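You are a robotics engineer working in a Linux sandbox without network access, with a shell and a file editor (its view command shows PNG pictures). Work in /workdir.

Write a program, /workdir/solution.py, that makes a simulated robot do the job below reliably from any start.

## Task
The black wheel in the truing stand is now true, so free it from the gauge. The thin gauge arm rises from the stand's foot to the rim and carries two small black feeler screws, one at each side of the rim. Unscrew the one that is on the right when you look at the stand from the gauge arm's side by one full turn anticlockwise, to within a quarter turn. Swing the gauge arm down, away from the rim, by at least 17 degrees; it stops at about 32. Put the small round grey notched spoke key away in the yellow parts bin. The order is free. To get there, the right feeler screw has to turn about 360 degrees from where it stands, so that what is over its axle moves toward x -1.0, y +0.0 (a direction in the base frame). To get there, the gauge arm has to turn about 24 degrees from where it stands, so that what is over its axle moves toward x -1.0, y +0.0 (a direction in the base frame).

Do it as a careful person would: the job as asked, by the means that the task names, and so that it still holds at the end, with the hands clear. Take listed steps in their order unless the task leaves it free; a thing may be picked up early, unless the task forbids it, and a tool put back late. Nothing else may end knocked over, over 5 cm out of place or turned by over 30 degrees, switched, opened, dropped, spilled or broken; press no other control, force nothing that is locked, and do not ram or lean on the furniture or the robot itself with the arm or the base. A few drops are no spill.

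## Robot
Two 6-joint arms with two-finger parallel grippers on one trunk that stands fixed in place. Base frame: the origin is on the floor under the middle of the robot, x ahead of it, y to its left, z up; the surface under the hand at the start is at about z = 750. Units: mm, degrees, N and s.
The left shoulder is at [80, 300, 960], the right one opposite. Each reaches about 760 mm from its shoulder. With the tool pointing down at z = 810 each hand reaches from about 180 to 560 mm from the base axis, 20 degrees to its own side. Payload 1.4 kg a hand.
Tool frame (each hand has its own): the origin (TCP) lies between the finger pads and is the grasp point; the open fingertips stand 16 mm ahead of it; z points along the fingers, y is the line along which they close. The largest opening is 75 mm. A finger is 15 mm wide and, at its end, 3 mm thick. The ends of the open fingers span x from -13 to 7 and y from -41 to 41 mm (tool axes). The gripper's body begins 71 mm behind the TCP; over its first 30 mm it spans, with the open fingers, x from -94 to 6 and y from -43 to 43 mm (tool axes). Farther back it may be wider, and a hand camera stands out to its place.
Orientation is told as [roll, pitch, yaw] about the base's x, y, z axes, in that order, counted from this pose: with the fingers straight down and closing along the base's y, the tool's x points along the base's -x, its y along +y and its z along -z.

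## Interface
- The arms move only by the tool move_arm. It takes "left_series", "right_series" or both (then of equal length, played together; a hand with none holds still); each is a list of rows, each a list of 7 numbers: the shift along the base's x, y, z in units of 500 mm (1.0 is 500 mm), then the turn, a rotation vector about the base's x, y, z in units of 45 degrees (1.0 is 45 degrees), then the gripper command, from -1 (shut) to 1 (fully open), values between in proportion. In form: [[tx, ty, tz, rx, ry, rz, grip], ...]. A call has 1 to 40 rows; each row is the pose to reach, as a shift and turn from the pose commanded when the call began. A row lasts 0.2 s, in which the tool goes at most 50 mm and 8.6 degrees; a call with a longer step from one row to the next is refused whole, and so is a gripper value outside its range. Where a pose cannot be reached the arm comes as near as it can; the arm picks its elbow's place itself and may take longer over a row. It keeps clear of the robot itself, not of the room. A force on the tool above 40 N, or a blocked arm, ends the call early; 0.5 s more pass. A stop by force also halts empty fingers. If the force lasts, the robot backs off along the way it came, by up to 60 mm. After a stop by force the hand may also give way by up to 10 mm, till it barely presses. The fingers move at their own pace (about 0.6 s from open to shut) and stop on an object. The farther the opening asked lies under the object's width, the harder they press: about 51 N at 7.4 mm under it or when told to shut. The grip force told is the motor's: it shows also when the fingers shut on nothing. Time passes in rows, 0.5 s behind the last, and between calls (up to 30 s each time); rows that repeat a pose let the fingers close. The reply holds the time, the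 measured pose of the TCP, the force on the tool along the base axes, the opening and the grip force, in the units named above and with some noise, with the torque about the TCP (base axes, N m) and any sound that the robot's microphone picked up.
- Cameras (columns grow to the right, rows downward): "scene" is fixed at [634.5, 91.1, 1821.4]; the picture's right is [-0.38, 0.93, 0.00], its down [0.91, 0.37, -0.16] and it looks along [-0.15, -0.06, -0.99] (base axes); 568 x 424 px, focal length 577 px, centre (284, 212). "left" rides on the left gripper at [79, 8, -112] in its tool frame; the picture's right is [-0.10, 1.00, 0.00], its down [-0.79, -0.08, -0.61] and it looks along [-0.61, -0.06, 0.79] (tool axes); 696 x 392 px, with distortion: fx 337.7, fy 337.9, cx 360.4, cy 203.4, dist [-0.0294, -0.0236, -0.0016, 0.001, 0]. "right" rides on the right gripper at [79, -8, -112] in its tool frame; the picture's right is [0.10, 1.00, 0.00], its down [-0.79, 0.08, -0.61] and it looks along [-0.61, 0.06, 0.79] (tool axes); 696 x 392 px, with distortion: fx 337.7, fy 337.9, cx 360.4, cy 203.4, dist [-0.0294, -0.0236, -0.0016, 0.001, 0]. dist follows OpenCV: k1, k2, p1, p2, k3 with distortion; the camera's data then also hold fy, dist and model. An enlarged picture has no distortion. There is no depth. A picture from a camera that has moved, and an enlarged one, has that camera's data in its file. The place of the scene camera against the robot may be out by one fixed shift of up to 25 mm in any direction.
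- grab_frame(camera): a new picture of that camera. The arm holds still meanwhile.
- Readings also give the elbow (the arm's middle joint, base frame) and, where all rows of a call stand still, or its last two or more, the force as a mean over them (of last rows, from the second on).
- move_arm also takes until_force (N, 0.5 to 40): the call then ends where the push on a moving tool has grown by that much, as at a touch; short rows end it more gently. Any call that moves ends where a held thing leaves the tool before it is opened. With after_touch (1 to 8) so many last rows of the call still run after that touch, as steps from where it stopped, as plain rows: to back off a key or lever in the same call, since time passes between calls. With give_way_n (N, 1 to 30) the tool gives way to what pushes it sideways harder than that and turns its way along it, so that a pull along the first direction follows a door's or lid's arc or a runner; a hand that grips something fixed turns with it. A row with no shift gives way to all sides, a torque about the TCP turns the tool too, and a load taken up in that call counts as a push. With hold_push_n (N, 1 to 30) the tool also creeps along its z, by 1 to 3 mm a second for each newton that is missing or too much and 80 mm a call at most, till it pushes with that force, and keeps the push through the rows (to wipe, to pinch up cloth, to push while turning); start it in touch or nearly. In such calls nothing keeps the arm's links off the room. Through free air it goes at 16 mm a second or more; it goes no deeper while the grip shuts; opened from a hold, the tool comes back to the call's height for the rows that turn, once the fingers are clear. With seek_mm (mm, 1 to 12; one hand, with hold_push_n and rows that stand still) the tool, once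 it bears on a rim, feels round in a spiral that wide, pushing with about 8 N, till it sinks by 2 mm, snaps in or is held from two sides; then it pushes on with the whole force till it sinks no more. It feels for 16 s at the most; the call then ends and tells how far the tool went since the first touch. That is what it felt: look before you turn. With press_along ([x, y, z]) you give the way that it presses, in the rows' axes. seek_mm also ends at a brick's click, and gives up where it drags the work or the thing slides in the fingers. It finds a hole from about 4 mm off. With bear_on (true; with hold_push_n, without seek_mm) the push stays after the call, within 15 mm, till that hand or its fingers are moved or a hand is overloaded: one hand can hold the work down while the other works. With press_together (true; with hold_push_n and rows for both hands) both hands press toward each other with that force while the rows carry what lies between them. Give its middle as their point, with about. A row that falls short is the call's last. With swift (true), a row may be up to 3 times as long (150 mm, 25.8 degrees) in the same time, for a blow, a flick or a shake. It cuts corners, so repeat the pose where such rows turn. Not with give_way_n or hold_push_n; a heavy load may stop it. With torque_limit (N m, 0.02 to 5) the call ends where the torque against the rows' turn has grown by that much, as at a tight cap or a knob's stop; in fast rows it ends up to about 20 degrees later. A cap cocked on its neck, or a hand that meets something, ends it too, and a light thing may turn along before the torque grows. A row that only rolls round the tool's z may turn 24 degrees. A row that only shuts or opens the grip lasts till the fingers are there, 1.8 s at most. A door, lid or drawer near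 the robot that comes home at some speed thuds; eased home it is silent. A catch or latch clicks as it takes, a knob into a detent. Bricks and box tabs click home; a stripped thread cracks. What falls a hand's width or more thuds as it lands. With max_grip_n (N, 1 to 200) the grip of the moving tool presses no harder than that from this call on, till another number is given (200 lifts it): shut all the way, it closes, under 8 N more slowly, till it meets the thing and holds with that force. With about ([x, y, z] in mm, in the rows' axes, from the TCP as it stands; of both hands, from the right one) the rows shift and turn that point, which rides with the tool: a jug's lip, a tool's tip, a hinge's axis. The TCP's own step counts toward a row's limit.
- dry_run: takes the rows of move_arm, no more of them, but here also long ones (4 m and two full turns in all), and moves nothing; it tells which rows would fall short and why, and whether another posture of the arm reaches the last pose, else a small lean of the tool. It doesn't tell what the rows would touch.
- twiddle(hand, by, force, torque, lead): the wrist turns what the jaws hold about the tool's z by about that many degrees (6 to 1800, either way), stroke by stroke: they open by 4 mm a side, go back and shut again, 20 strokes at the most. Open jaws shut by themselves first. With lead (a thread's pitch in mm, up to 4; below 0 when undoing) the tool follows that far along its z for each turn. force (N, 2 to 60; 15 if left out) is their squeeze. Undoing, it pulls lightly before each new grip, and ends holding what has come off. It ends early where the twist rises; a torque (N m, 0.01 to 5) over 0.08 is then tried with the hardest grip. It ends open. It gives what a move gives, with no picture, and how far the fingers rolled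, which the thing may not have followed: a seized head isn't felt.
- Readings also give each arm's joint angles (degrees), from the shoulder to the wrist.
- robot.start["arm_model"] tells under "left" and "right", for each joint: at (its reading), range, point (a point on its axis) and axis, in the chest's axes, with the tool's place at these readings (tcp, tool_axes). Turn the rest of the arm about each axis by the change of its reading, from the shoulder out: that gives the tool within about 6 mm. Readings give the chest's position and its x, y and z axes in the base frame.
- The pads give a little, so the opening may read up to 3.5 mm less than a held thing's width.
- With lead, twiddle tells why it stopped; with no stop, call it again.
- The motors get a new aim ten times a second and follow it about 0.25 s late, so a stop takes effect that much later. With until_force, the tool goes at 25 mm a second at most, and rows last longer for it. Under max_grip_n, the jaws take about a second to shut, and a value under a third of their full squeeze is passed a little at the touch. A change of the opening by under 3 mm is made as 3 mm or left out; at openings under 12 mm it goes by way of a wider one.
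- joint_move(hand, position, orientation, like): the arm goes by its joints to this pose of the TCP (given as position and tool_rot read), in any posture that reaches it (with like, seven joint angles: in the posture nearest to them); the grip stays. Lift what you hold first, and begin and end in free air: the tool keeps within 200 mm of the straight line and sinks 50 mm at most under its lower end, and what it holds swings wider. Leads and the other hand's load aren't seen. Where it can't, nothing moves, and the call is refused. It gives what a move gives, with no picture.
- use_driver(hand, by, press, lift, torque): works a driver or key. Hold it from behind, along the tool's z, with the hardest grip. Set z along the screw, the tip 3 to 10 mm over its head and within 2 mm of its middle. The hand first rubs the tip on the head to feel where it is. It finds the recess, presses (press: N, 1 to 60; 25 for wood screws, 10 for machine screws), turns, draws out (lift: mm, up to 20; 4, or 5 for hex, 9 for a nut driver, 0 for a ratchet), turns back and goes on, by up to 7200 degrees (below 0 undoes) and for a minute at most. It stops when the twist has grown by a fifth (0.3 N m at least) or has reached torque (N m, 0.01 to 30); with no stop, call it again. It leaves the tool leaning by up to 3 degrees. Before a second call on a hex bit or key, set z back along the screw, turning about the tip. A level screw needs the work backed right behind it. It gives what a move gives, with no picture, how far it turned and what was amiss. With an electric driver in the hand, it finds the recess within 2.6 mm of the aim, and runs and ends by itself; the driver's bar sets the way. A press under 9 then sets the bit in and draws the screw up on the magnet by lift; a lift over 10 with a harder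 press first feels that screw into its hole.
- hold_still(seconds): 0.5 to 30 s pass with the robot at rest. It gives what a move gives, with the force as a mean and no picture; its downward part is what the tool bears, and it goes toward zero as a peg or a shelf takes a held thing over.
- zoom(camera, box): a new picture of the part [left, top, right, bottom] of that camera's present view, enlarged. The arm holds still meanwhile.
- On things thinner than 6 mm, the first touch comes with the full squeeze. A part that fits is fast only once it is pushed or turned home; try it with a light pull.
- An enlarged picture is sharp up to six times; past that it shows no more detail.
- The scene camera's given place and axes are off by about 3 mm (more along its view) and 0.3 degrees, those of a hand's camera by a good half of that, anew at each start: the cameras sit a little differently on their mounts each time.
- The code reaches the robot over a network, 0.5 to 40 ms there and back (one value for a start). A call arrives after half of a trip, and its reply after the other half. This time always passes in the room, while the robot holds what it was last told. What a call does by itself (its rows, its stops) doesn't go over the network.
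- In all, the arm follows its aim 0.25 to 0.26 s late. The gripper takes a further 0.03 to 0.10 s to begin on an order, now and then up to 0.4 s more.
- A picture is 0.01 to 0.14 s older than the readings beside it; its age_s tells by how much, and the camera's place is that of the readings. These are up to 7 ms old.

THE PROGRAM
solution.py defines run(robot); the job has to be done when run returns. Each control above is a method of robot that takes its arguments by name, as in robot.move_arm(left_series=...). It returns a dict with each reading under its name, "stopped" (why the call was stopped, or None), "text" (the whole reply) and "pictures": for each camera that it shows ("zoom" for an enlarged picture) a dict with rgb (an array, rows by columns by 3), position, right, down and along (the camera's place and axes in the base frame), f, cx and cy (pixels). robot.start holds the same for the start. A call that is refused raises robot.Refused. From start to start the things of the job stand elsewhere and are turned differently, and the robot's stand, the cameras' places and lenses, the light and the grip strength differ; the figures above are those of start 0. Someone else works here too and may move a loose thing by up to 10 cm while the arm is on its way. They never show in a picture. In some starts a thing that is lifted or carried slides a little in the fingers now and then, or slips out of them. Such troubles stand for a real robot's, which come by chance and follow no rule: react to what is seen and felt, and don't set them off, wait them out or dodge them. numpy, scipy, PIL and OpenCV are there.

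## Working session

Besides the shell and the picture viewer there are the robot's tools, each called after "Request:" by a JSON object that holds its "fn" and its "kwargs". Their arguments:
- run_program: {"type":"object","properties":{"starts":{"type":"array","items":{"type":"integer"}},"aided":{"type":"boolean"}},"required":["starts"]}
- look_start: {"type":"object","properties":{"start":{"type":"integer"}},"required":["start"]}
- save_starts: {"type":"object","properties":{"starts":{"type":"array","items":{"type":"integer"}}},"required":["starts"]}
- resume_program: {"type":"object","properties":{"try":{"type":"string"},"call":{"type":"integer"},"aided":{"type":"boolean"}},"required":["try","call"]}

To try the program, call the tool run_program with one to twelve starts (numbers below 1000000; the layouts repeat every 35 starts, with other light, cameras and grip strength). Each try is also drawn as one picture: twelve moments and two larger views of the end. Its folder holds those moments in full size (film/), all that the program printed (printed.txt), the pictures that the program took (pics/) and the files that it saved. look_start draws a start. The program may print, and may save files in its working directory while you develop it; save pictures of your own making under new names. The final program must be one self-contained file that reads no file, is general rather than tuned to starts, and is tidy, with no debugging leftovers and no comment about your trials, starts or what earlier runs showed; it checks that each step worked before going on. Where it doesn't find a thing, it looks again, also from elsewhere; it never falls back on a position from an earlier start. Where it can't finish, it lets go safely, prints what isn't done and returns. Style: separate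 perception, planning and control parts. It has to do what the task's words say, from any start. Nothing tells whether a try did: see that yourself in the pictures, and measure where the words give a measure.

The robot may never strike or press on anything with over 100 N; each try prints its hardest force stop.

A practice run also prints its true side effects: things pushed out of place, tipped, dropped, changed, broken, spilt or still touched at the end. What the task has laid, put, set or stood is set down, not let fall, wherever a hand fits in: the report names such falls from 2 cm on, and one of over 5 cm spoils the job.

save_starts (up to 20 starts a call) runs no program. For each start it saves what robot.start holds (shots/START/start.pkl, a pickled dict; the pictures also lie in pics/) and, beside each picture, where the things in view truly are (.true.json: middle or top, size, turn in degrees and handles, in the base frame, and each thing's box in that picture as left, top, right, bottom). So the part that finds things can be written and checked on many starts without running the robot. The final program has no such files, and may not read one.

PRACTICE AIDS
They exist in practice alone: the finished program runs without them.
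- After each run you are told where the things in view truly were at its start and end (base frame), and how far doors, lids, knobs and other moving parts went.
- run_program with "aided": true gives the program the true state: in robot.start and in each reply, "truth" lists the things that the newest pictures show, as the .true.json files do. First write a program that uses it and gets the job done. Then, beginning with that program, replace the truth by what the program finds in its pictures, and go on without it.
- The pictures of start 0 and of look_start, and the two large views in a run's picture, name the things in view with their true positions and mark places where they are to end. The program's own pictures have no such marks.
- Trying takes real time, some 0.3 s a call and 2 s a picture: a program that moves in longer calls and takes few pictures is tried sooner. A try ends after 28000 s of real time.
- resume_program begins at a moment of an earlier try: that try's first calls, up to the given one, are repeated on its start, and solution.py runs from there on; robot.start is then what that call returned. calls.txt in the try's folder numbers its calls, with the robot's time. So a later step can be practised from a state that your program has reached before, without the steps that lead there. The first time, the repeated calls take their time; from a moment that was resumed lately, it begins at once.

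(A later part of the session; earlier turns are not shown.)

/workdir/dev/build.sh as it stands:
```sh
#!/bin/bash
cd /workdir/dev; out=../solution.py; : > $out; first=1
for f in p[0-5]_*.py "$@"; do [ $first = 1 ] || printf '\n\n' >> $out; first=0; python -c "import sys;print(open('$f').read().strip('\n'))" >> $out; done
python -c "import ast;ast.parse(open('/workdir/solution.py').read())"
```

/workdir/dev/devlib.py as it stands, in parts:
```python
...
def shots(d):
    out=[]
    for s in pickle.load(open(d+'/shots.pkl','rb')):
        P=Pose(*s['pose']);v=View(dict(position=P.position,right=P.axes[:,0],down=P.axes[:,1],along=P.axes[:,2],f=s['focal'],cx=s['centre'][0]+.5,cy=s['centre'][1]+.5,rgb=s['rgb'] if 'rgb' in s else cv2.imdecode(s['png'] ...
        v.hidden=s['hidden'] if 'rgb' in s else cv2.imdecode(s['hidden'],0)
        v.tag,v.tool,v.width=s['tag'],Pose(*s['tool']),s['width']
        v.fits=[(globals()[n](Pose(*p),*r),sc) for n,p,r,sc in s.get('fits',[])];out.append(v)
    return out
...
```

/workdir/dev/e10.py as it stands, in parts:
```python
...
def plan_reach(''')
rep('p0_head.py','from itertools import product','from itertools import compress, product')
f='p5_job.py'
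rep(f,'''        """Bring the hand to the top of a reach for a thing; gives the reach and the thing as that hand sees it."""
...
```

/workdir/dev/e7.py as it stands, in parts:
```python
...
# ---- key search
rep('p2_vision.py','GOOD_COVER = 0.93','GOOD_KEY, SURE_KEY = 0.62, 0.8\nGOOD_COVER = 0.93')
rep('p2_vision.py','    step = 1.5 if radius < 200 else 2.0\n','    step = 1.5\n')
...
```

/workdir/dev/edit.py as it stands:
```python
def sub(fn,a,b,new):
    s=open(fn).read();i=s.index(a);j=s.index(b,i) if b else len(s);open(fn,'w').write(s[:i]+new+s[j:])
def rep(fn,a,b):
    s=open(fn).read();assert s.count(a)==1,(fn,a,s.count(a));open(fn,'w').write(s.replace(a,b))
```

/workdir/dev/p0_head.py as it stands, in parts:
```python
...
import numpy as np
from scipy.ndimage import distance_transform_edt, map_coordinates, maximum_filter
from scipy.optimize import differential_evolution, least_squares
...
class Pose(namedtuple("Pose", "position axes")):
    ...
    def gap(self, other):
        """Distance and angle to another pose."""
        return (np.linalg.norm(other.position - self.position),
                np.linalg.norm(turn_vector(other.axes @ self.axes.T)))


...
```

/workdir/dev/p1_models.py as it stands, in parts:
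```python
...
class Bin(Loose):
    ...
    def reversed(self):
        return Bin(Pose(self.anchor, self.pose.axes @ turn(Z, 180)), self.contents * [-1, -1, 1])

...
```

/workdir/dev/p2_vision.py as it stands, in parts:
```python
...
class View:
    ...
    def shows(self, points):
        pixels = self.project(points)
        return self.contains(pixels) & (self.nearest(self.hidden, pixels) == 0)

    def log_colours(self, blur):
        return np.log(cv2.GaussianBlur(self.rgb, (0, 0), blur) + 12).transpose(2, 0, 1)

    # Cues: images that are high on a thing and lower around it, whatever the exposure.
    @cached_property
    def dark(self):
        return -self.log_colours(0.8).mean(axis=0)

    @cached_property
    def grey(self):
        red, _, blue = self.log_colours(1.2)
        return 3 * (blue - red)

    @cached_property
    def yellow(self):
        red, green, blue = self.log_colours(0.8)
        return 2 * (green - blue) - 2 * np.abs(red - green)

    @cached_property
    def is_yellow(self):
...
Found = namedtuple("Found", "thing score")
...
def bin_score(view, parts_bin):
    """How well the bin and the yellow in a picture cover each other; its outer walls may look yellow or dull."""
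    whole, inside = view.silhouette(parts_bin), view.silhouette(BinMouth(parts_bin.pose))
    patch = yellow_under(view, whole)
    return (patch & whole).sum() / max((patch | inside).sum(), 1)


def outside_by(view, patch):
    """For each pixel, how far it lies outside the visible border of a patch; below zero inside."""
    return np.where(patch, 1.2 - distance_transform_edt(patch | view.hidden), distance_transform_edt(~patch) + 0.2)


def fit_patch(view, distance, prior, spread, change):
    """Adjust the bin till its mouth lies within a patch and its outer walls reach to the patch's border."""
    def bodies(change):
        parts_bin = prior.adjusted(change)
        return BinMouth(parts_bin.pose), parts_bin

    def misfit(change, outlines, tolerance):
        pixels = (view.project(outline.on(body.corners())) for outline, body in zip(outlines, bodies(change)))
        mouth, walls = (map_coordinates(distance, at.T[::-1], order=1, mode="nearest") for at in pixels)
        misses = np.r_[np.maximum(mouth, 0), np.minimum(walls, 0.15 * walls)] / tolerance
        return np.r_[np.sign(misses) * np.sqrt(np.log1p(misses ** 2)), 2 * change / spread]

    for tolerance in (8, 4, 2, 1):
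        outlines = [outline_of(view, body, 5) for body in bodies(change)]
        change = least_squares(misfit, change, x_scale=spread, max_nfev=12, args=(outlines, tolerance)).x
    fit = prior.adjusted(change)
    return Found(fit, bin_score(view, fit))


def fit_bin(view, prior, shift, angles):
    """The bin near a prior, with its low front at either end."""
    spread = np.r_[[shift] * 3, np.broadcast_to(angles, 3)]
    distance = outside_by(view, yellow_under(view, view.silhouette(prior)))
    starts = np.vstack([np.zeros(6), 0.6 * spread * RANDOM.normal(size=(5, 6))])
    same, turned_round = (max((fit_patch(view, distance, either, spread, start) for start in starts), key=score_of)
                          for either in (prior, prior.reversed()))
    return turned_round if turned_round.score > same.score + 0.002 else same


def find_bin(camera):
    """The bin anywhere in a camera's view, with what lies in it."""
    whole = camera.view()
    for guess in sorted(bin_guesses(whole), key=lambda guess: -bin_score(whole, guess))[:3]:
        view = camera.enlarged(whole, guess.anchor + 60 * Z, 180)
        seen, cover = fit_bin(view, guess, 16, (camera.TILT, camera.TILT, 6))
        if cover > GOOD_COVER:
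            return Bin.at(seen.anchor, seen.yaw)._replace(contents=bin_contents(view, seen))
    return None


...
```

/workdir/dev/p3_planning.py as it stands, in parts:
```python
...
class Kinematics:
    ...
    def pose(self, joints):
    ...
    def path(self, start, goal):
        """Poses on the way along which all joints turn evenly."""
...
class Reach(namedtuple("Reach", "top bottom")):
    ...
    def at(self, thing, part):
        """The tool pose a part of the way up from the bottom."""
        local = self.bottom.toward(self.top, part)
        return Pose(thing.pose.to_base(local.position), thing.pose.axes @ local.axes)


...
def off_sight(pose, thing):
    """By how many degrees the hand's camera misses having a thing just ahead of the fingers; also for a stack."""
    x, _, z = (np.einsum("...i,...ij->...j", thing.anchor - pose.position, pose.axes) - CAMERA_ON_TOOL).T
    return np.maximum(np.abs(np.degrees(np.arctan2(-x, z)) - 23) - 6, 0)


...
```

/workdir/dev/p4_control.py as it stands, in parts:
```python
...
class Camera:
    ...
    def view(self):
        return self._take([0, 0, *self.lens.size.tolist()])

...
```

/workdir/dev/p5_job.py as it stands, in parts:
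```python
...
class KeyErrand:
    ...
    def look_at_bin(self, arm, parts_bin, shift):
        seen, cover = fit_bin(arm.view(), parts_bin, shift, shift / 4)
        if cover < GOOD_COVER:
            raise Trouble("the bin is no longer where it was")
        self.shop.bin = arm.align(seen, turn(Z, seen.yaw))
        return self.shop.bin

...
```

View /workdir/dev/t.png

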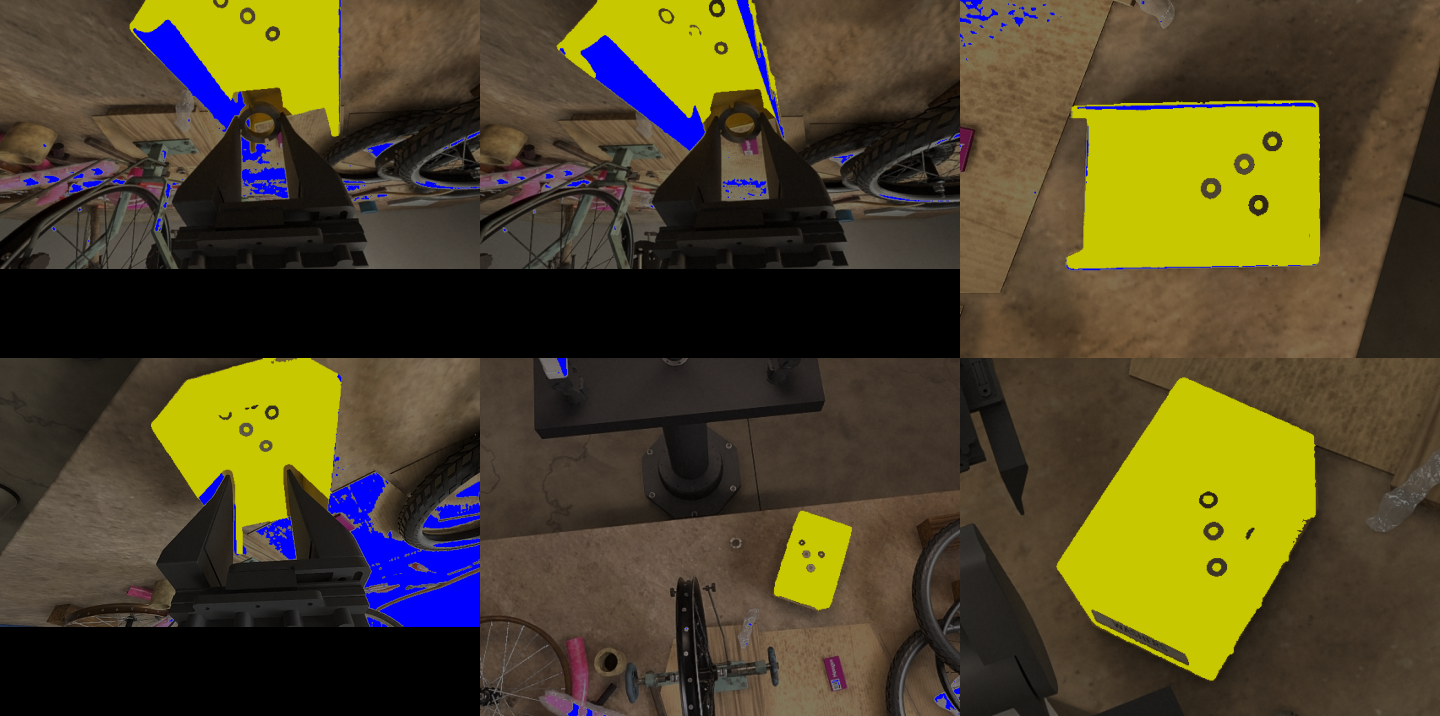

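```bash
cd /workdir/dev; cat > e12.py <<'E'
exec(open('edit.py').read())
f='p2_vision.py'
rep(f,'''    @cached_property
    def yellow_patches(self):''','''    @cached_property
    def is_glare(self):
        """Where the picture is too bright to tell a colour."""
        green = cv2.GaussianBlur(self.rgb[..., 1], (0, 0), 0.8)
        return (green > 0.92 * green.max()) & ~self.is_yellow

    @cached_property
    def yellow_patches(self):''')
rep(f,'max((patch | inside).sum(), 1)','max((patch | inside & ~view.is_glare).sum(), 1)')
sub(f,'    """For each pixel, how far it lies outside','def fit_patch','''    """For each pixel, how far it lies outside a patch and the glare on it; below zero within its visible border."""
    outside = ~binary_propagation(patch, mask=patch | view.is_glare)
    return np.where(patch, 1.2 - distance_transform_edt(patch | view.hidden), distance_transform_edt(outside) + 0.2)


''')
rep(f,'''    return Found(fit, bin_score(view, fit))
''','''    return Found(fit, bin_score(view, fit) - 0.0007 * ((change / spread) ** 2).sum())
''')
rep(f,'''def fit_bin(view, prior, shift, angles):
    """The bin near a prior, with its low front at either end."""''','''def fit_bin(view, prior, shift, angles, trust):
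    """The bin near a prior; its low front is put at the other end where that scores more than trust better."""''')
rep(f,'same.score + 0.002','same.score + trust')
rep(f,'(camera.TILT, camera.TILT, 6))','(camera.TILT, camera.TILT, 6), 0.0)')
rep('p5_job.py','parts_bin, shift, shift / 4)','parts_bin, shift, shift / 4, 0.015)')
rep('p0_head.py','from scipy.ndimage import distance','from scipy.ndimage import binary_propagation, distance')
E
python e12.py; cat > t_bin6.py <<'E'
exec(open('/workdir/dev/devlib.py').read())
for d in sorted(glob.glob('/workdir/runs/01[3-9]_start*'))[int(sys.argv[1])::2]:
    if not os.path.exists(d+'/shots.pkl'): continue
    V=shots(d);prior=None;out=[]
    for n,v in enumerate(V):
        if v.fits and isinstance(v.fits[0][0],Bin):
            if v.tag=='scene':
                if prior is None:
                    old=v.fits[0][0];prior=Bin.at(old.anchor,old.yaw);f,sc=fit_bin(v,prior,16,(.3,.3,6),0);r=fit_bin(v,prior.reversed(),16,(.3,.3,6),9)
                    out.append('scene %.3f rev %.3f'%(sc,r.score))
            elif off_sight(v.tool,prior)<25 and len(out)<5:
                f,sc=fit_bin(v,prior,16,4,.015);o,osc=v.fits[0]
                out.append('#%d %.3f(%.2f) d%s %.0f'%(n,sc,osc,np.round(f.anchor-o.anchor).astype(int),f.pose.gap(o.pose)[1]))
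    print(d[14:],' | '.join(out),flush=True)
E
(python t_bin6.py 0 > a.txt & python t_bin6.py 1 > b.txt; wait); sort a.txt b.txt
```

```text
013_start0 scene 0.989 rev 0.985 | #15 0.993(0.99) d[0 0 0] 0 | #16 0.996(1.00) d[0 0 0] 0 | #17 0.990(0.99) d[ 0 -1  0] 0
013_start2 scene 0.993 rev 0.921
013_start4 scene 0.995 rev 0.927 | #20 0.986(0.99) d[-7  1  3] 5 | #21 0.995(1.00) d[ 1 -2  0] 1 | #22 0.988(0.99) d[ 2 -8 -1] 1
014_start37 scene 0.995 rev 0.920 | #48 0.995(1.00) d[0 1 0] 0 | #49 0.995(1.00) d[0 1 0] 0 | #50 0.994(0.99) d[-1  0  0] 1
014_start40 scene 0.990 rev 0.942 | #21 0.986(0.99) d[0 0 0] 0 | #22 0.986(0.99) d[0 0 0] 0 | #23 0.992(0.99) d[0 0 0] 0
014_start44 scene 0.990 rev 0.948 | #25 0.985(0.99) d[0 1 0] 0 | #26 0.986(0.99) d[0 0 0] 0 | #27 0.992(0.99) d[0 1 1] 0
014_start48 scene 0.991 rev 0.968 | #19 0.986(0.99) d[0 1 0] 0 | #20 0.987(0.99) d[ 0 -1  0] 0 | #21 0.990(0.99) d[ 0 -1  0] 0
014_start50 scene 0.994 rev 0.952 | #18 0.996(1.00) d[-1  0  0] 1 | #19 0.996(1.00) d[-1  1  1] 1 | #20 0.995(1.00) d[ 2 10  0] 0
014_start52 scene 0.990 rev 0.972
014_start58 scene 0.993 rev 0.950 | #20 0.987(0.99) d[14 -1 -6] 9 | #21 0.993(0.99) d[ 0 -2  2] 1 | #22 0.985(0.98) d[-4 -9  9] 6 | #23 0.975(0.97) d[-2 -4  3] 3
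014_start62 scene 0.992 rev 0.980 | #25 0.990(0.99) d[0 1 1] 0 | #26 0.990(0.99) d[ 0 -1  0] 1 | #27 0.992(0.99) d[-1 -1  0] 1
015_start39 scene 0.990 rev 0.930 | #21 0.991(0.99) d[-2  0  1] 1 | #22 0.992(0.99) d[ 2  0 -1] 1 | #23 0.988(0.99) d[ 1  0 -1] 0
015_start41 scene 0.992 rev 0.941 | #21 0.991(0.99) d[0 0 0] 0 | #22 0.993(0.99) d[1 0 0] 1 | #23 0.995(1.00) d[1 0 0] 1
015_start57 scene 0.993 rev 0.944
015_start61 scene 0.990 rev 0.951 | #31 0.990(0.97) d[ 2  5 -1] 180 | #32 0.991(0.99) d[0 0 0] 0 | #33 0.994(0.98) d[0 0 0] 0 | #34 0.993(0.98) d[0 0 0] 0
015_start83 scene 0.993 rev 0.929
015_start85 scene 0.995 rev 0.927
015_start87 scene 0.993 rev 0.942
016_start57 scene 0.990 rev 0.951 | #25 0.987(0.82) d[ 0  1 -1] 0 | #28 0.992(0.93) d[ 4 -4 43] 180 | #31 0.986(0.92) d[ 6  2 46] 180 | #34 0.992(0.85) d[-2  3 -1] 2
016_start66 scene 0.990 rev 0.937 | #29 0.983(0.97) d[0 1 0] 1 | #30 0.991(0.99) d[0 0 0] 0 | #31 0.991(0.99) d[0 2 0] 1
016_start83 scene 0.993 rev 0.930 | #20 0.996(0.99) d[2 0 2] 1
016_start85 scene 0.995 rev 0.927 | #21 0.988(0.98) d[-11   3   6] 7 | #22 0.971(0.99) d[0 4 1] 1 | #23 0.998(0.99) d[0 4 1] 2
016_start87 scene 0.993 rev 0.943 | #20 0.997(1.00) d[0 0 0] 0
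```

```bash
cd /workdir; for d in runs/015_start{39,41,61} runs/016_start{66,83,85,87}; do echo $d; sed -n '1,/DONE Key/p' $d/log.txt | grep -E "skew|touch|reach" | sed -E 's/^ *[0-9]+ +//; s/ in tool.*//; s/ top.*room/ room/; s/anchor//' | tr -s ' ' | paste -sd'|' | cut -c1-620; done
```

```text
runs/015_start39
reach [561.2 138.7 766.9] [-130.9 -19.8 0. ] room 25 margin 14|skew [ 1. -0.5 0. ] [557.2 133.5 750.9]|skew [ 1.5 0.5 -0. ] [556. 136.8 749.3]|skew [ 1.7 0.9 -0. ] [556.5 137.3 749.2]|touch True [551.6 131.3 765.9]|reach [689.4 259. 776.5] [ 86.2 2.3 -27.7] room 9 margin 5|skew [ 1.2 2.5 -0. ] [650.1 311.3 753.2]|skew [ 0.9 2.4 -0.1] [650.6 309.1 754.9]|skew [ 1.2 1.8 -0. ] [653.1 309.2 754.1]|touch True [675.7 255.2 785.1]
runs/015_start41
reach [586.4 94.8 766.9] [-140.5 -22.9 0. ] room 23 margin 7|skew [-1. -0.8 0. ] [579.5 81.1 757.2]|skew [-0.1 0.2 0. ] [577.9 86.1 755.2]|skew [0.9 1.4 0. ] [577.2 89.6 755.1]|touch True [572. 83.5 772.1]|reach [637.5 226.6 774.6] [ 95.6 -10.2 -14.7] room 21 margin 5|skew [-0.8 2.4 -0. ] [598.6 267.4 753.1]|skew [-0.6 2.3 -0. ] [598.7 265.3 754.3]|skew [-0.7 2.1 -0. ] [598.5 264. 752.6]|touch True [619.8 223.6 780.6]
runs/015_start61
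reach [460.4 208.1 766.7] [-125.3 -9.7 0. ] room 23 margin 15|skew [-0. 0. -0.] [466.4 222.1 751.5]|skew [-0.8 -0.6 -0. ] [467.4 218.9 750.5]|skew [-0.8 -0.9 -0. ] [467. 215.9 750.3]|touch True [466.3 213.5 768.5]|reach [642.4 303.3 775.3] [-98.6 -9.6 18.5] room 17 margin 7|skew [-2. -2.2 0. ] [620. 284.1 752.7]|reach [650.6 317.7 778.4] [-97.3 -17.2 20. ] room 17 margin 6|skew [-2. -0.6 0. ] [618.6 286.2 751. ]|reach [647.2 316. 775.7] [-101.1 -12.9 15.3] room 16 margin 6|skew [-2. -0.3 0. ] [618.1 289.2 750.7]|skew [-2.1 -0.3 0. ] [618. 288.1 751.2]|skew [-2.2 -0.6 0. ] [618.9 288.6 750.4]|touch True [647.4 316
runs/016_start66
reach [456.4 141.3 766.9] [-115.3 -20.2 0. ] room 22 margin 16|skew [-0.4 -1.7 0. ] [474.7 130.8 754.8]|skew [ 0.3 -1.4 -0. ] [473.8 134.6 752.8]|skew [-0.7 -0.7 0. ] [472.1 133.6 752.5]|touch True [470.1 130.3 768.9]|reach [463.9 272.2 771.2] [ 6.5 -14.6 -1.2] room 20 margin 8|skew [-0.4 -0.1 0. ] [549.6 269.2 750.3]|skew [-0.2 -0.2 0. ] [549.3 267.6 749.8]|skew [ 0.4 -0.4 0. ] [548.7 269.5 748.8]|touch True [474. 264.2 773.7]
runs/016_start83
reach [539.2 202.9 766.9] [-122.3 -18.9 0. ] room 24 margin 14|skew [0.6 0.6 0. ] [567.3 197.6 758.3]|skew [ 0.8 3.7 -0. ] [559.1 199.4 756.1]|skew [ 0.4 3.8 -0. ] [558.4 198.2 756.3]|touch True [555.1 193.4 773.4]|reach [655.7 381.2 770.4] [18.9 36.1 1. ] room 21 margin 16|skew [-0. 1.9 -0. ] [618.3 362.3 753.7]|touch True [682.8 385.4 793.2]
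runs/016_start85
reach [502.3 113.6 766.7] [-42.8 9.1 0. ] room 22 margin 15|skew [-0.1 -2. 0. ] [508.2 103.3 749.5]|skew [-0.3 -2. 0. ] [507.9 101.6 750.1]|skew [-0.3 -2.1 0. ] [508.4 100.9 749.8]|touch True [505.8 103.6 766.5]|reach [671. 289.7 776.4] [-94.1 -6.9 25. ] room 12 margin 5|skew [-0.2 -0.1 0. ] [646.7 260.8 744.9]|skew [-0.2 -0.2 0. ] [645.9 261.1 744.4]|skew [-0.1 -0.3 0. ] [647.5 261.4 744.4]|touch True [671.2 277. 775.2]
runs/016_start87
reach [553.5 113.7 766.9] [-16.8 19.4 -0. ] room 40 margin 14|skew [-1.4 -3.5 -0. ] [546.7 125.3 746.5]|skew [-1.4 -3.6 -0. ] [546.7 126.8 747.1]|skew [-1.3 -3.7 -0. ] [547.2 127.1 747.6]|touch True [538.6 128. 764.8]|reach [716. 298.2 770. ] [-18.7 49.7 7.7] room 18 margin 7|skew [-1.3 -2.8 0. ] [644.8 313.2 745.5]|touch True [711.2 295.5 762.6]
```

```bash
cd /workdir/dev; ./build.sh dbg.py
```

```text
(no output)
```

Request:
{"fn": "run_program", "kwargs": {"starts": [57,36,38,42,43,45,46,47,49,51]}}

```text
start 57: the program ran to its end; ended at 192 s after 149 calls; force stops 0; side effects: none; picture: runs/017_start57/film.png
truly, at the start (base frame, mm): right feeler screw middle [664.0, -7.0, 1020.0], turned to -0.0 degrees (shut 2160.0, open -1440.0); gauge arm middle [737.0, 53.0, 916.0], turned to 0.5 degrees (shut 0.0, open 32.0); round spoke key middle [472.0, 197.0, 753.0], turned -125.0 degrees; yellow parts bin middle [600.0, 346.0, 812.0], turned 108.0 degrees; axle washer middle [549.0, 293.0, 755.0], turned 108.0 degrees; axle washer middle [543.0, 359.0, 755.0], turned 108.0 degrees; axle washer middle [570.0, 324.0, 755.0], turned 108.0 degrees; axle washer middle [596.0, 357.0, 755.0], turned 108.0 degrees; left feeler screw middle [663.0, 87.0, 1025.0], turned to 0.0 degrees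 (shut 2160.0, open -1440.0); narrow clear bag middle [744.0, 176.0, 772.0]; spoke nipple middle [680.0, 39.0, 1019.0], turned to -40.0 degrees (shut 720.0, open -900.0); spoke nipple middle [702.0, 44.0, 981.0], turned to -15.0 degrees (shut 720.0, open -900.0); thick cardboard core middle [799.0, -210.0, 787.0], turned -90.0 degrees
truly, at the end (base frame, mm): right feeler screw middle [604.0, -3.0, 934.0], turned to -359.4 degrees (shut 2160.0, open -1440.0); gauge arm middle [714.0, 56.0, 868.0], turned to 24.4 degrees (shut 0.0, open 32.0); round spoke key middle [673.0, 375.0, 757.0], turned -35.0 degrees; yellow parts bin middle [600.0, 346.0, 812.0], turned 108.0 degrees
truly, parts that move: right feeler screw turns from 2160 (shut) to -1440 (open) degrees: -0 at the start, -359.5 to 1.3 on the way, -359.4 at the end; gauge arm turns from 0 (shut) to 32 (open) degrees: 0.5 at the start, 0.5 to 24.7 on the way, 24.4 at the end; left feeler screw turns from 2160 (shut) to -1440 (open) degrees: 0 at the start, 0 to 0 on the way, 0 at the end; spoke nipple turns from 720 (shut) to -900 (open) degrees: -40 at the start, -40 to -40 on the way, -40 at the end; spoke nipple turns from 720 (shut) to -900 (open) degrees: -15 at the start, -15 to -15 on the way, -15 at the end; spoke nipple turns from 720 (shut) to -900 (open) degrees: 0 at the start, 0 to 0 on the way, 0 at the end; spoke nipple turns from 720 (shut) to -900 (open) degrees: 0 at the start, 0 to 0 on the way, 0 at the end; spoke nipple turns from 720 (shut) to -900 (open) degrees: 0 at the start, 0 to 0 on the way, 0 at the end
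pics 52 cpu 24 []

start 36: the program ran to its end; ended at 193 s after 147 calls; force stops 0; side effects: none; picture: runs/017_start36/film.png
truly, at the start (base frame, mm): right feeler screw middle [664.0, -57.0, 1020.0], turned to -0.0 degrees (shut 2160.0, open -1440.0); gauge arm middle [737.0, 3.0, 916.0], turned to 0.5 degrees (shut 0.0, open 32.0); round spoke key middle [593.0, 134.0, 753.0], turned 44.0 degrees; yellow parts bin middle [630.0, 280.0, 812.0], turned -90.0 degrees; axle washer middle [630.0, 268.0, 755.0], turned -90.0 degrees; axle washer middle [665.0, 292.0, 755.0], turned -90.0 degrees; axle washer middle [680.0, 250.0, 755.0], turned -90.0 degrees; axle washer middle [695.0, 315.0, 755.0], turned -90.0 degrees; left feeler screw middle [663.0, 37.0, 1025.0], turned to 0.0 degrees (shut 2160.0, open -1440.0); narrow clear bag middle [744.0, 126.0, 772.0]; thick cardboard core middle [799.0, -260.0, 787.0], turned -90.0 degrees; spoke nipple middle [732.0, -8.0, 950.0], turned to -190.0 degrees (shut 720.0, open -900.0)
truly, at the end (base frame, mm): right feeler screw middle [603.0, -55.0, 937.0], turned to -363.4 degrees (shut 2160.0, open -1440.0); gauge arm middle [712.0, 4.0, 870.0], turned to 23.6 degrees (shut 0.0, open 32.0); round spoke key middle [570.0, 282.0, 757.0], turned 178.0 degrees; yellow parts bin middle [630.0, 280.0, 812.0], turned -90.0 degrees
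truly, parts that move: right feeler screw turns from 2160 (shut) to -1440 (open) degrees: -0 at the start, -363.4 to 0.1 on the way, -363.4 at the end; gauge arm turns from 0 (shut) to 32 (open) degrees: 0.5 at the start, 0.5 to 23.6 on the way, 23.6 at the end; left feeler screw turns from 2160 (shut) to -1440 (open) degrees: 0 at the start, 0 to 0 on the way, 0 at the end; spoke nipple turns from 720 (shut) to -900 (open) degrees: -190 at the start, -190 to -190 on the way, -190 at the end; spoke nipple turns from 720 (shut) to -900 (open) degrees: 0 at the start, 0 to 0 on the way, 0 at the end; spoke nipple turns from 720 (shut) to -900 (open) degrees: 0 at the start, 0 to 0 on the way, 0 at the end; spoke nipple turns from 720 (shut) to -900 (open) degrees: -190 at the start, -190 to -190 on the way, -190 at the end; left handwheel turns from 540 (shut) to -5400 (open) degrees: 0 at the start, 0 to 0 on the way, 0 at the end
pics 43 cpu 18 []

start 38: the program ran to its end; ended at 205 s after 155 calls; force stops 0; side effects: none; picture: runs/017_start38/film.png
truly, at the start (base frame, mm): right feeler screw middle [664.0, -57.0, 1020.0], turned to -0.0 degrees (shut 2160.0, open -1440.0); gauge arm middle [737.0, 3.0, 916.0], turned to 0.5 degrees (shut 0.0, open 32.0); round spoke key middle [570.0, 100.0, 753.0], turned 69.0 degrees; yellow parts bin middle [607.0, 276.0, 812.0], turned 17.0 degrees; axle washer middle [555.0, 328.0, 755.0], turned 17.0 degrees; axle washer middle [618.0, 279.0, 755.0], turned 17.0 degrees; axle washer middle [621.0, 333.0, 755.0], turned 17.0 degrees; left feeler screw middle [663.0, 37.0, 1025.0], turned to 0.0 degrees (shut 2160.0, open -1440.0); narrow clear bag middle [744.0, 126.0, 772.0]; thick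 cardboard core middle [799.0, -260.0, 787.0], turned -90.0 degrees; spoke nipple middle [680.0, -11.0, 1019.0], turned to -40.0 degrees (shut 720.0, open -900.0); spoke nipple middle [702.0, -6.0, 981.0], turned to -15.0 degrees (shut 720.0, open -900.0)
truly, at the end (base frame, mm): right feeler screw middle [600.0, -56.0, 935.0], turned to -343.7 degrees (shut 2160.0, open -1440.0); gauge arm middle [710.0, 3.0, 869.0], turned to 24.1 degrees (shut 0.0, open 32.0); round spoke key middle [642.0, 234.0, 757.0], turned -39.0 degrees; yellow parts bin middle [607.0, 276.0, 812.0], turned 17.0 degrees
truly, parts that move: right feeler screw turns from 2160 (shut) to -1440 (open) degrees: -0 at the start, -343.7 to 0.6 on the way, -343.7 at the end; gauge arm turns from 0 (shut) to 32 (open) degrees: 0.5 at the start, 0.5 to 24.1 on the way, 24.1 at the end; left feeler screw turns from 2160 (shut) to -1440 (open) degrees: 0 at the start, 0 to 0 on the way, 0 at the end; spoke nipple turns from 720 (shut) to -900 (open) degrees: -40 at the start, -40 to -40 on the way, -40 at the end; spoke nipple turns from 720 (shut) to -900 (open) degrees: -15 at the start, -15 to -15 on the way, -15 at the end; spoke nipple turns from 720 (shut) to -900 (open) degrees: 0 at the start, 0 to 0 on the way, 0 at the end; spoke nipple turns from 720 (shut) to -900 (open) degrees: 0 at the start, 0 to 0 on the way, 0 at the end; spoke nipple turns from 720 (shut) to -900 (open) degrees: 0 at the start, 0 to 0 on the way, 0 at the end
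pics 48 cpu 25 []

start 42: the program ran to its end; ended at 227 s after 204 calls; force stops 0; side effects: none; picture: runs/017_start42/film.png
truly, at the start (base frame, mm): right feeler screw middle [614.0, -7.0, 1020.0], turned to -0.0 degrees (shut 2160.0, open -1440.0); gauge arm middle [687.0, 53.0, 916.0], turned to 0.5 degrees (shut 0.0, open 32.0); round spoke key middle [419.0, 144.0, 753.0], turned -142.0 degrees; yellow parts bin middle [556.0, 321.0, 812.0], turned -83.0 degrees; axle washer middle [557.0, 309.0, 755.0], turned -83.0 degrees; axle washer middle [589.0, 337.0, 755.0], turned -83.0 degrees; axle washer middle [609.0, 297.0, 755.0], turned -83.0 degrees; axle washer middle [617.0, 363.0, 755.0], turned -83.0 degrees; left feeler screw middle [613.0, 87.0, 1025.0], turned to 0.0 degrees (shut 2160.0, open -1440.0); narrow clear bag middle [694.0, 176.0, 772.0]; spoke nipple middle [652.0, 44.0, 981.0], turned to -15.0 degrees (shut 720.0, open -900.0); thick cardboard core middle [749.0, -210.0, 787.0], turned -90.0 degrees; spoke nipple middle [682.0, 42.0, 950.0], turned to -190.0 degrees (shut 720.0, open -900.0)
truly, at the end (base frame, mm): right feeler screw middle [554.0, -4.0, 933.0], turned to -358.3 degrees (shut 2160.0, open -1440.0); gauge arm middle [664.0, 55.0, 868.0], turned to 24.7 degrees (shut 0.0, open 32.0); round spoke key middle [493.0, 314.0, 757.0], turned -115.0 degrees; yellow parts bin middle [556.0, 321.0, 812.0], turned -83.0 degrees
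truly, parts that move: right feeler screw turns from 2160 (shut) to -1440 (open) degrees: -0 at the start, -358.4 to 1.7 on the way, -358.3 at the end; gauge arm turns from 0 (shut) to 32 (open) degrees: 0.5 at the start, 0.4 to 24.7 on the way, 24.7 at the end; left feeler screw turns from 2160 (shut) to -1440 (open) degrees: 0 at the start, 0 to 0 on the way, 0 at the end; spoke nipple turns from 720 (shut) to -900 (open) degrees: -15 at the start, -15 to -15 on the way, -15 at the end; spoke nipple turns from 720 (shut) to -900 (open) degrees: -190 at the start, -190 to -190 on the way, -190 at the end; spoke nipple turns from 720 (shut) to -900 (open) degrees: 0 at the start, 0 to 0 on the way, 0 at the end; spoke nipple turns from 720 (shut) to -900 (open) degrees: 0 at the start, 0 to 0 on the way, 0 at the end; spoke nipple turns from 720 (shut) to -900 (open) degrees: 0 at the start, 0 to 0 on the way, 0 at the end
pics 77 cpu 26 ["EXC attempt Trouble('the fingers missed the key')"]

start 43: the program ran to its end; ended at 185 s after 142 calls; force stops 0; side effects: none; picture: runs/017_start43/film.png
truly, at the start (base frame, mm): right feeler screw middle [664.0, -107.0, 1020.0], turned to -0.0 degrees (shut 2160.0, open -1440.0); gauge arm middle [737.0, -47.0, 916.0], turned to 0.5 degrees (shut 0.0, open 32.0); round spoke key middle [482.0, 82.0, 753.0], turned -75.0 degrees; yellow parts bin middle [611.0, 266.0, 812.0], turned -96.0 degrees; axle washer middle [610.0, 254.0, 755.0], turned -96.0 degrees; axle washer middle [647.0, 274.0, 755.0], turned -96.0 degrees; axle washer middle [658.0, 231.0, 755.0], turned -96.0 degrees; axle washer middle [679.0, 294.0, 755.0], turned -96.0 degrees; spoke nipple middle [702.0, -56.0,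 981.0], turned to -15.0 degrees (shut 720.0, open -900.0); thick cardboard core middle [799.0, -310.0, 787.0], turned -90.0 degrees; left feeler screw middle [663.0, -13.0, 1025.0], turned to 0.0 degrees (shut 2160.0, open -1440.0); narrow clear bag middle [744.0, 76.0, 772.0]
truly, at the end (base frame, mm): right feeler screw middle [601.0, -103.0, 925.0], turned to -368.7 degrees (shut 2160.0, open -1440.0); gauge arm middle [713.0, -44.0, 864.0], turned to 26.6 degrees (shut 0.0, open 32.0); round spoke key middle [546.0, 278.0, 757.0], turned -24.0 degrees; yellow parts bin middle [611.0, 266.0, 812.0], turned -96.0 degrees
truly, parts that move: right feeler screw turns from 2160 (shut) to -1440 (open) degrees: -0 at the start, -368.7 to 3 on the way, -368.7 at the end; gauge arm turns from 0 (shut) to 32 (open) degrees: 0.5 at the start, 0.5 to 26.6 on the way, 26.6 at the end; spoke nipple turns from 720 (shut) to -900 (open) degrees: -15 at the start, -15 to -15 on the way, -15 at the end; left feeler screw turns from 2160 (shut) to -1440 (open) degrees: 0 at the start, 0 to 0 on the way, 0 at the end; spoke nipple turns from 720 (shut) to -900 (open) degrees: 0 at the start, 0 to 0 on the way, 0 at the end; spoke nipple turns from 720 (shut) to -900 (open) degrees: -15 at the start, -15 to -15 on the way, -15 at the end; spoke nipple turns from 720 (shut) to -900 (open) degrees: 0 at the start, 0 to 0 on the way, 0 at the end; spoke nipple turns from 720 (shut) to -900 (open) degrees: -190 at the start, -190 to -190 on the way, -190 at the end
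pics 43 cpu 19 []

start 45: the program ran to its end; ended at 185 s after 150 calls; force stops 0; side effects: none; picture: runs/017_start45/film.png
truly, at the start (base frame, mm): right feeler screw middle [614.0, -107.0, 1020.0], turned to -0.0 degrees (shut 2160.0, open -1440.0); gauge arm middle [687.0, -47.0, 916.0], turned to 0.5 degrees (shut 0.0, open 32.0); round spoke key middle [432.0, 101.0, 753.0], turned -154.0 degrees; yellow parts bin middle [573.0, 267.0, 812.0], turned -171.0 degrees; axle washer middle [561.0, 265.0, 755.0], turned -171.0 degrees; axle washer middle [551.0, 213.0, 755.0], turned -171.0 degrees; axle washer middle [590.0, 234.0, 755.0], turned -171.0 degrees; axle washer middle [618.0, 208.0, 755.0], turned -171.0 degrees; thick cardboard core middle [749.0, -310.0, 787.0], turned -90.0 degrees; spoke nipple middle [652.0, -56.0, 981.0], turned to -15.0 degrees (shut 720.0, open -900.0); narrow clear bag middle [694.0, 76.0, 772.0]; left feeler screw middle [613.0, -13.0, 1025.0], turned to 0.0 degrees (shut 2160.0, open -1440.0)
truly, at the end (base frame, mm): right feeler screw middle [551.0, -102.0, 932.0], turned to -359.2 degrees (shut 2160.0, open -1440.0); gauge arm middle [662.0, -44.0, 868.0], turned to 24.8 degrees (shut 0.0, open 32.0); round spoke key middle [585.0, 340.0, 757.0], turned 157.0 degrees; yellow parts bin middle [573.0, 267.0, 812.0], turned -171.0 degrees
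truly, parts that move: right feeler screw turns from 2160 (shut) to -1440 (open) degrees: -0 at the start, -359.3 to 0.2 on the way, -359.2 at the end; gauge arm turns from 0 (shut) to 32 (open) degrees: 0.5 at the start, 0.5 to 24.8 on the way, 24.8 at the end; spoke nipple turns from 720 (shut) to -900 (open) degrees: -15 at the start, -15 to -15 on the way, -15 at the end; left feeler screw turns from 2160 (shut) to -1440 (open) degrees: 0 at the start, 0 to 0 on the way, 0 at the end; spoke nipple turns from 720 (shut) to -900 (open) degrees: 0 at the start, 0 to 0 on the way, 0 at the end; spoke nipple turns from 720 (shut) to -900 (open) degrees: -15 at the start, -15 to -15 on the way, -15 at the end; spoke nipple turns from 720 (shut) to -900 (open) degrees: 0 at the start, 0 to 0 on the way, 0 at the end; spoke nipple turns from 720 (shut) to -900 (open) degrees: 0 at the start, 0 to 0 on the way, 0 at the end
pics 50 cpu 17 []

start 46: the program ran to its end; ended at 191 s after 154 calls; force stops 0; side effects: none; picture: runs/017_start46/film.png
truly, at the start (base frame, mm): right feeler screw middle [664.0, -57.0, 1020.0], turned to -0.0 degrees (shut 2160.0, open -1440.0); gauge arm middle [737.0, 3.0, 916.0], turned to 0.5 degrees (shut 0.0, open 32.0); round spoke key middle [572.0, 201.0, 753.0], turned 45.0 degrees; yellow parts bin middle [587.0, 349.0, 812.0], turned -97.0 degrees; axle washer middle [586.0, 337.0, 755.0], turned -97.0 degrees; axle washer middle [623.0, 357.0, 755.0], turned -97.0 degrees; axle washer middle [633.0, 313.0, 755.0], turned -97.0 degrees; axle washer middle [656.0, 376.0, 755.0], turned -97.0 degrees; left feeler screw middle [663.0, 37.0, 1025.0], turned to 0.0 degrees (shut 2160.0, open -1440.0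); narrow clear bag middle [744.0, 126.0, 772.0]; thick cardboard core middle [799.0, -260.0, 787.0], turned -90.0 degrees; spoke nipple middle [702.0, -6.0, 981.0], turned to -15.0 degrees (shut 720.0, open -900.0)
truly, at the end (base frame, mm): right feeler screw middle [604.0, -54.0, 937.0], turned to -361.9 degrees (shut 2160.0, open -1440.0); gauge arm middle [713.0, 5.0, 870.0], turned to 23.7 degrees (shut 0.0, open 32.0); round spoke key middle [537.0, 355.0, 757.0], turned 48.0 degrees; yellow parts bin middle [587.0, 349.0, 812.0], turned -97.0 degrees
truly, parts that move: right feeler screw turns from 2160 (shut) to -1440 (open) degrees: -0 at the start, -361.9 to 2 on the way, -361.9 at the end; gauge arm turns from 0 (shut) to 32 (open) degrees: 0.5 at the start, 0.2 to 24 on the way, 23.7 at the end; left feeler screw turns from 2160 (shut) to -1440 (open) degrees: 0 at the start, 0 to 0 on the way, 0 at the end; spoke nipple turns from 720 (shut) to -900 (open) degrees: -15 at the start, -15 to -15 on the way, -15 at the end; spoke nipple turns from 720 (shut) to -900 (open) degrees: 0 at the start, 0 to 0 on the way, 0 at the end; spoke nipple turns from 720 (shut) to -900 (open) degrees: 0 at the start, 0 to 0 on the way, 0 at the end; spoke nipple turns from 720 (shut) to -900 (open) degrees: -15 at the start, -15 to -15 on the way, -15 at the end; spoke nipple turns from 720 (shut) to -900 (open) degrees: 0 at the start, 0 to 0 on the way, 0 at the end
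pics 51 cpu 24 []

start 47: the program ran to its end; ended at 254 s after 192 calls; force stops 0; side effects: none; picture: runs/017_start47/film.png
truly, at the start (base frame, mm): right feeler screw middle [664.0, -7.0, 1020.0], turned to -0.0 degrees (shut 2160.0, open -1440.0); gauge arm middle [737.0, 53.0, 916.0], turned to 0.5 degrees (shut 0.0, open 32.0); round spoke key middle [493.0, 147.0, 753.0], turned 17.0 degrees; yellow parts bin middle [589.0, 290.0, 812.0], turned -88.0 degrees; axle washer middle [589.0, 278.0, 755.0], turned -88.0 degrees; axle washer middle [624.0, 303.0, 755.0], turned -88.0 degrees; axle washer middle [640.0, 262.0, 755.0], turned -88.0 degrees; axle washer middle [653.0, 327.0, 755.0], turned -88.0 degrees; left feeler screw middle [663.0, 87.0, 1025.0], turned to 0.0 degrees (shut 2160.0, open -1440.0); narrow clear bag middle [744.0, 176.0, 772.0]; spoke nipple middle [702.0, 44.0, 981.0], turned to -15.0 degrees (shut 720.0, open -900.0); thick cardboard core middle [799.0, -210.0, 787.0], turned -90.0 degrees
truly, at the end (base frame, mm): right feeler screw middle [604.0, -4.0, 938.0], turned to -360.9 degrees (shut 2160.0, open -1440.0); gauge arm middle [712.0, 55.0, 870.0], turned to 23.5 degrees (shut 0.0, open 32.0); round spoke key middle [523.0, 284.0, 757.0], turned 66.0 degrees; yellow parts bin middle [589.0, 290.0, 812.0], turned -88.0 degrees
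truly, parts that move: right feeler screw turns from 2160 (shut) to -1440 (open) degrees: -0 at the start, -360.9 to 0.2 on the way, -360.9 at the end; gauge arm turns from 0 (shut) to 32 (open) degrees: 0.5 at the start, 0.5 to 23.7 on the way, 23.5 at the end; left feeler screw turns from 2160 (shut) to -1440 (open) degrees: 0 at the start, 0 to 0 on the way, 0 at the end; spoke nipple turns from 720 (shut) to -900 (open) degrees: -15 at the start, -220 to -15 on the way, -15 at the end; spoke nipple turns from 720 (shut) to -900 (open) degrees: -15 at the start, -15 to -15 on the way, -15 at the end; spoke nipple turns from 720 (shut) to -900 (open) degrees: 0 at the start, 0 to 0 on the way, 0 at the end; spoke nipple turns from 720 (shut) to -900 (open) degrees: 0 at the start, 0 to 0 on the way, 0 at the end; spoke nipple turns from 720 (shut) to -900 (open) degrees: 0 at the start, 0 to 0 on the way, 0 at the end
pics 86 cpu 70 []

start 49: the program ran to its end; ended at 186 s after 161 calls; force stops 0; side effects: none; picture: runs/017_start49/film.png
truly, at the start (base frame, mm): right feeler screw middle [664.0, -107.0, 1020.0], turned to -0.0 degrees (shut 2160.0, open -1440.0); gauge arm middle [737.0, -47.0, 916.0], turned to 0.5 degrees (shut 0.0, open 32.0); round spoke key middle [490.0, 42.0, 753.0], turned 129.0 degrees; yellow parts bin middle [608.0, 243.0, 812.0], turned -112.0 degrees; axle washer middle [604.0, 232.0, 755.0], turned -112.0 degrees; axle washer middle [645.0, 241.0, 755.0], turned -112.0 degrees; axle washer middle [644.0, 197.0, 755.0], turned -112.0 degrees; axle washer middle [681.0, 252.0, 755.0], turned -112.0 degrees; spoke nipple middle [680.0, -61.0, 1019.0], turned to -40.0 degrees (shut 720.0, open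 -900.0); spoke nipple middle [702.0, -56.0, 981.0], turned to -15.0 degrees (shut 720.0, open -900.0); thick cardboard core middle [799.0, -310.0, 787.0], turned -90.0 degrees; left feeler screw middle [663.0, -13.0, 1025.0], turned to 0.0 degrees (shut 2160.0, open -1440.0); narrow clear bag middle [744.0, 76.0, 772.0]
truly, at the end (base frame, mm): right feeler screw middle [606.0, -105.0, 944.0], turned to -329.5 degrees (shut 2160.0, open -1440.0); gauge arm middle [713.0, -46.0, 874.0], turned to 22.0 degrees (shut 0.0, open 32.0); round spoke key middle [547.0, 267.0, 757.0], turned -117.0 degrees; yellow parts bin middle [608.0, 243.0, 812.0], turned -112.0 degrees
truly, parts that move: right feeler screw turns from 2160 (shut) to -1440 (open) degrees: -0 at the start, -329.5 to -0 on the way, -329.5 at the end; gauge arm turns from 0 (shut) to 32 (open) degrees: 0.5 at the start, 0.2 to 23.1 on the way, 22 at the end; spoke nipple turns from 720 (shut) to -900 (open) degrees: -40 at the start, -40 to -40 on the way, -40 at the end; spoke nipple turns from 720 (shut) to -900 (open) degrees: -15 at the start, -15 to -15 on the way, -15 at the end; left feeler screw turns from 2160 (shut) to -1440 (open) degrees: 0 at the start, 0 to 0 on the way, 0 at the end; spoke nipple turns from 720 (shut) to -900 (open) degrees: 0 at the start, 0 to 0 on the way, 0 at the end; spoke nipple turns from 720 (shut) to -900 (open) degrees: 0 at the start, 0 to 0 on the way, 0 at the end; spoke nipple turns from 720 (shut) to -900 (open) degrees: -40 at the start, -40 to -40 on the way, -40 at the end
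pics 58 cpu 18 []

start 51: the program ran to its end; ended at 197 s after 153 calls; force stops 0; side effects: none; picture: runs/017_start51/film.png
truly, at the start (base frame, mm): right feeler screw middle [614.0, -7.0, 1020.0], turned to -0.0 degrees (shut 2160.0, open -1440.0); gauge arm middle [687.0, 53.0, 916.0], turned to 0.5 degrees (shut 0.0, open 32.0); round spoke key middle [531.0, 141.0, 753.0], turned 134.0 degrees; yellow parts bin middle [568.0, 363.0, 812.0], turned -102.0 degrees; axle washer middle [566.0, 351.0, 755.0], turned -102.0 degrees; axle washer middle [611.0, 324.0, 755.0], turned -102.0 degrees; axle washer middle [605.0, 368.0, 755.0], turned -102.0 degrees; axle washer middle [639.0, 384.0, 755.0], turned -102.0 degrees; left feeler screw middle [613.0, 87.0, 1025.0], turned to 0.0 degrees (shut 2160.0, open -1440.0); narrow clear bag middle [694.0, 176.0, 772.0]; spoke nipple middle [652.0, 44.0, 981.0], turned to -15.0 degrees (shut 720.0, open -900.0); thick cardboard core middle [749.0, -210.0, 787.0], turned -90.0 degrees; spoke nipple middle [682.0, 42.0, 950.0], turned to -190.0 degrees (shut 720.0, open -900.0)
truly, at the end (base frame, mm): right feeler screw middle [557.0, 1.0, 936.0], turned to -362.1 degrees (shut 2160.0, open -1440.0); gauge arm middle [667.0, 59.0, 870.0], turned to 23.7 degrees (shut 0.0, open 32.0); round spoke key middle [512.0, 372.0, 757.0], turned 135.0 degrees; yellow parts bin middle [568.0, 363.0, 812.0], turned -101.0 degrees
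truly, parts that move: right feeler screw turns from 2160 (shut) to -1440 (open) degrees: -0 at the start, -362.1 to 2.9 on the way, -362.1 at the end; gauge arm turns from 0 (shut) to 32 (open) degrees: 0.5 at the start, 0.5 to 23.7 on the way, 23.7 at the end; left feeler screw turns from 2160 (shut) to -1440 (open) degrees: 0 at the start, 0 to 0 on the way, 0 at the end; spoke nipple turns from 720 (shut) to -900 (open) degrees: -15 at the start, -15 to -15 on the way, -15 at the end; spoke nipple turns from 720 (shut) to -900 (open) degrees: -190 at the start, -190 to -190 on the way, -190 at the end; spoke nipple turns from 720 (shut) to -900 (open) degrees: 0 at the start, 0 to 0 on the way, 0 at the end; spoke nipple turns from 720 (shut) to -900 (open) degrees: 0 at the start, 0 to 0 on the way, 0 at the end; spoke nipple turns from 720 (shut) to -900 (open) degrees: 0 at the start, 0 to 0 on the way, 0 at the end
pics 51 cpu 26 []
```

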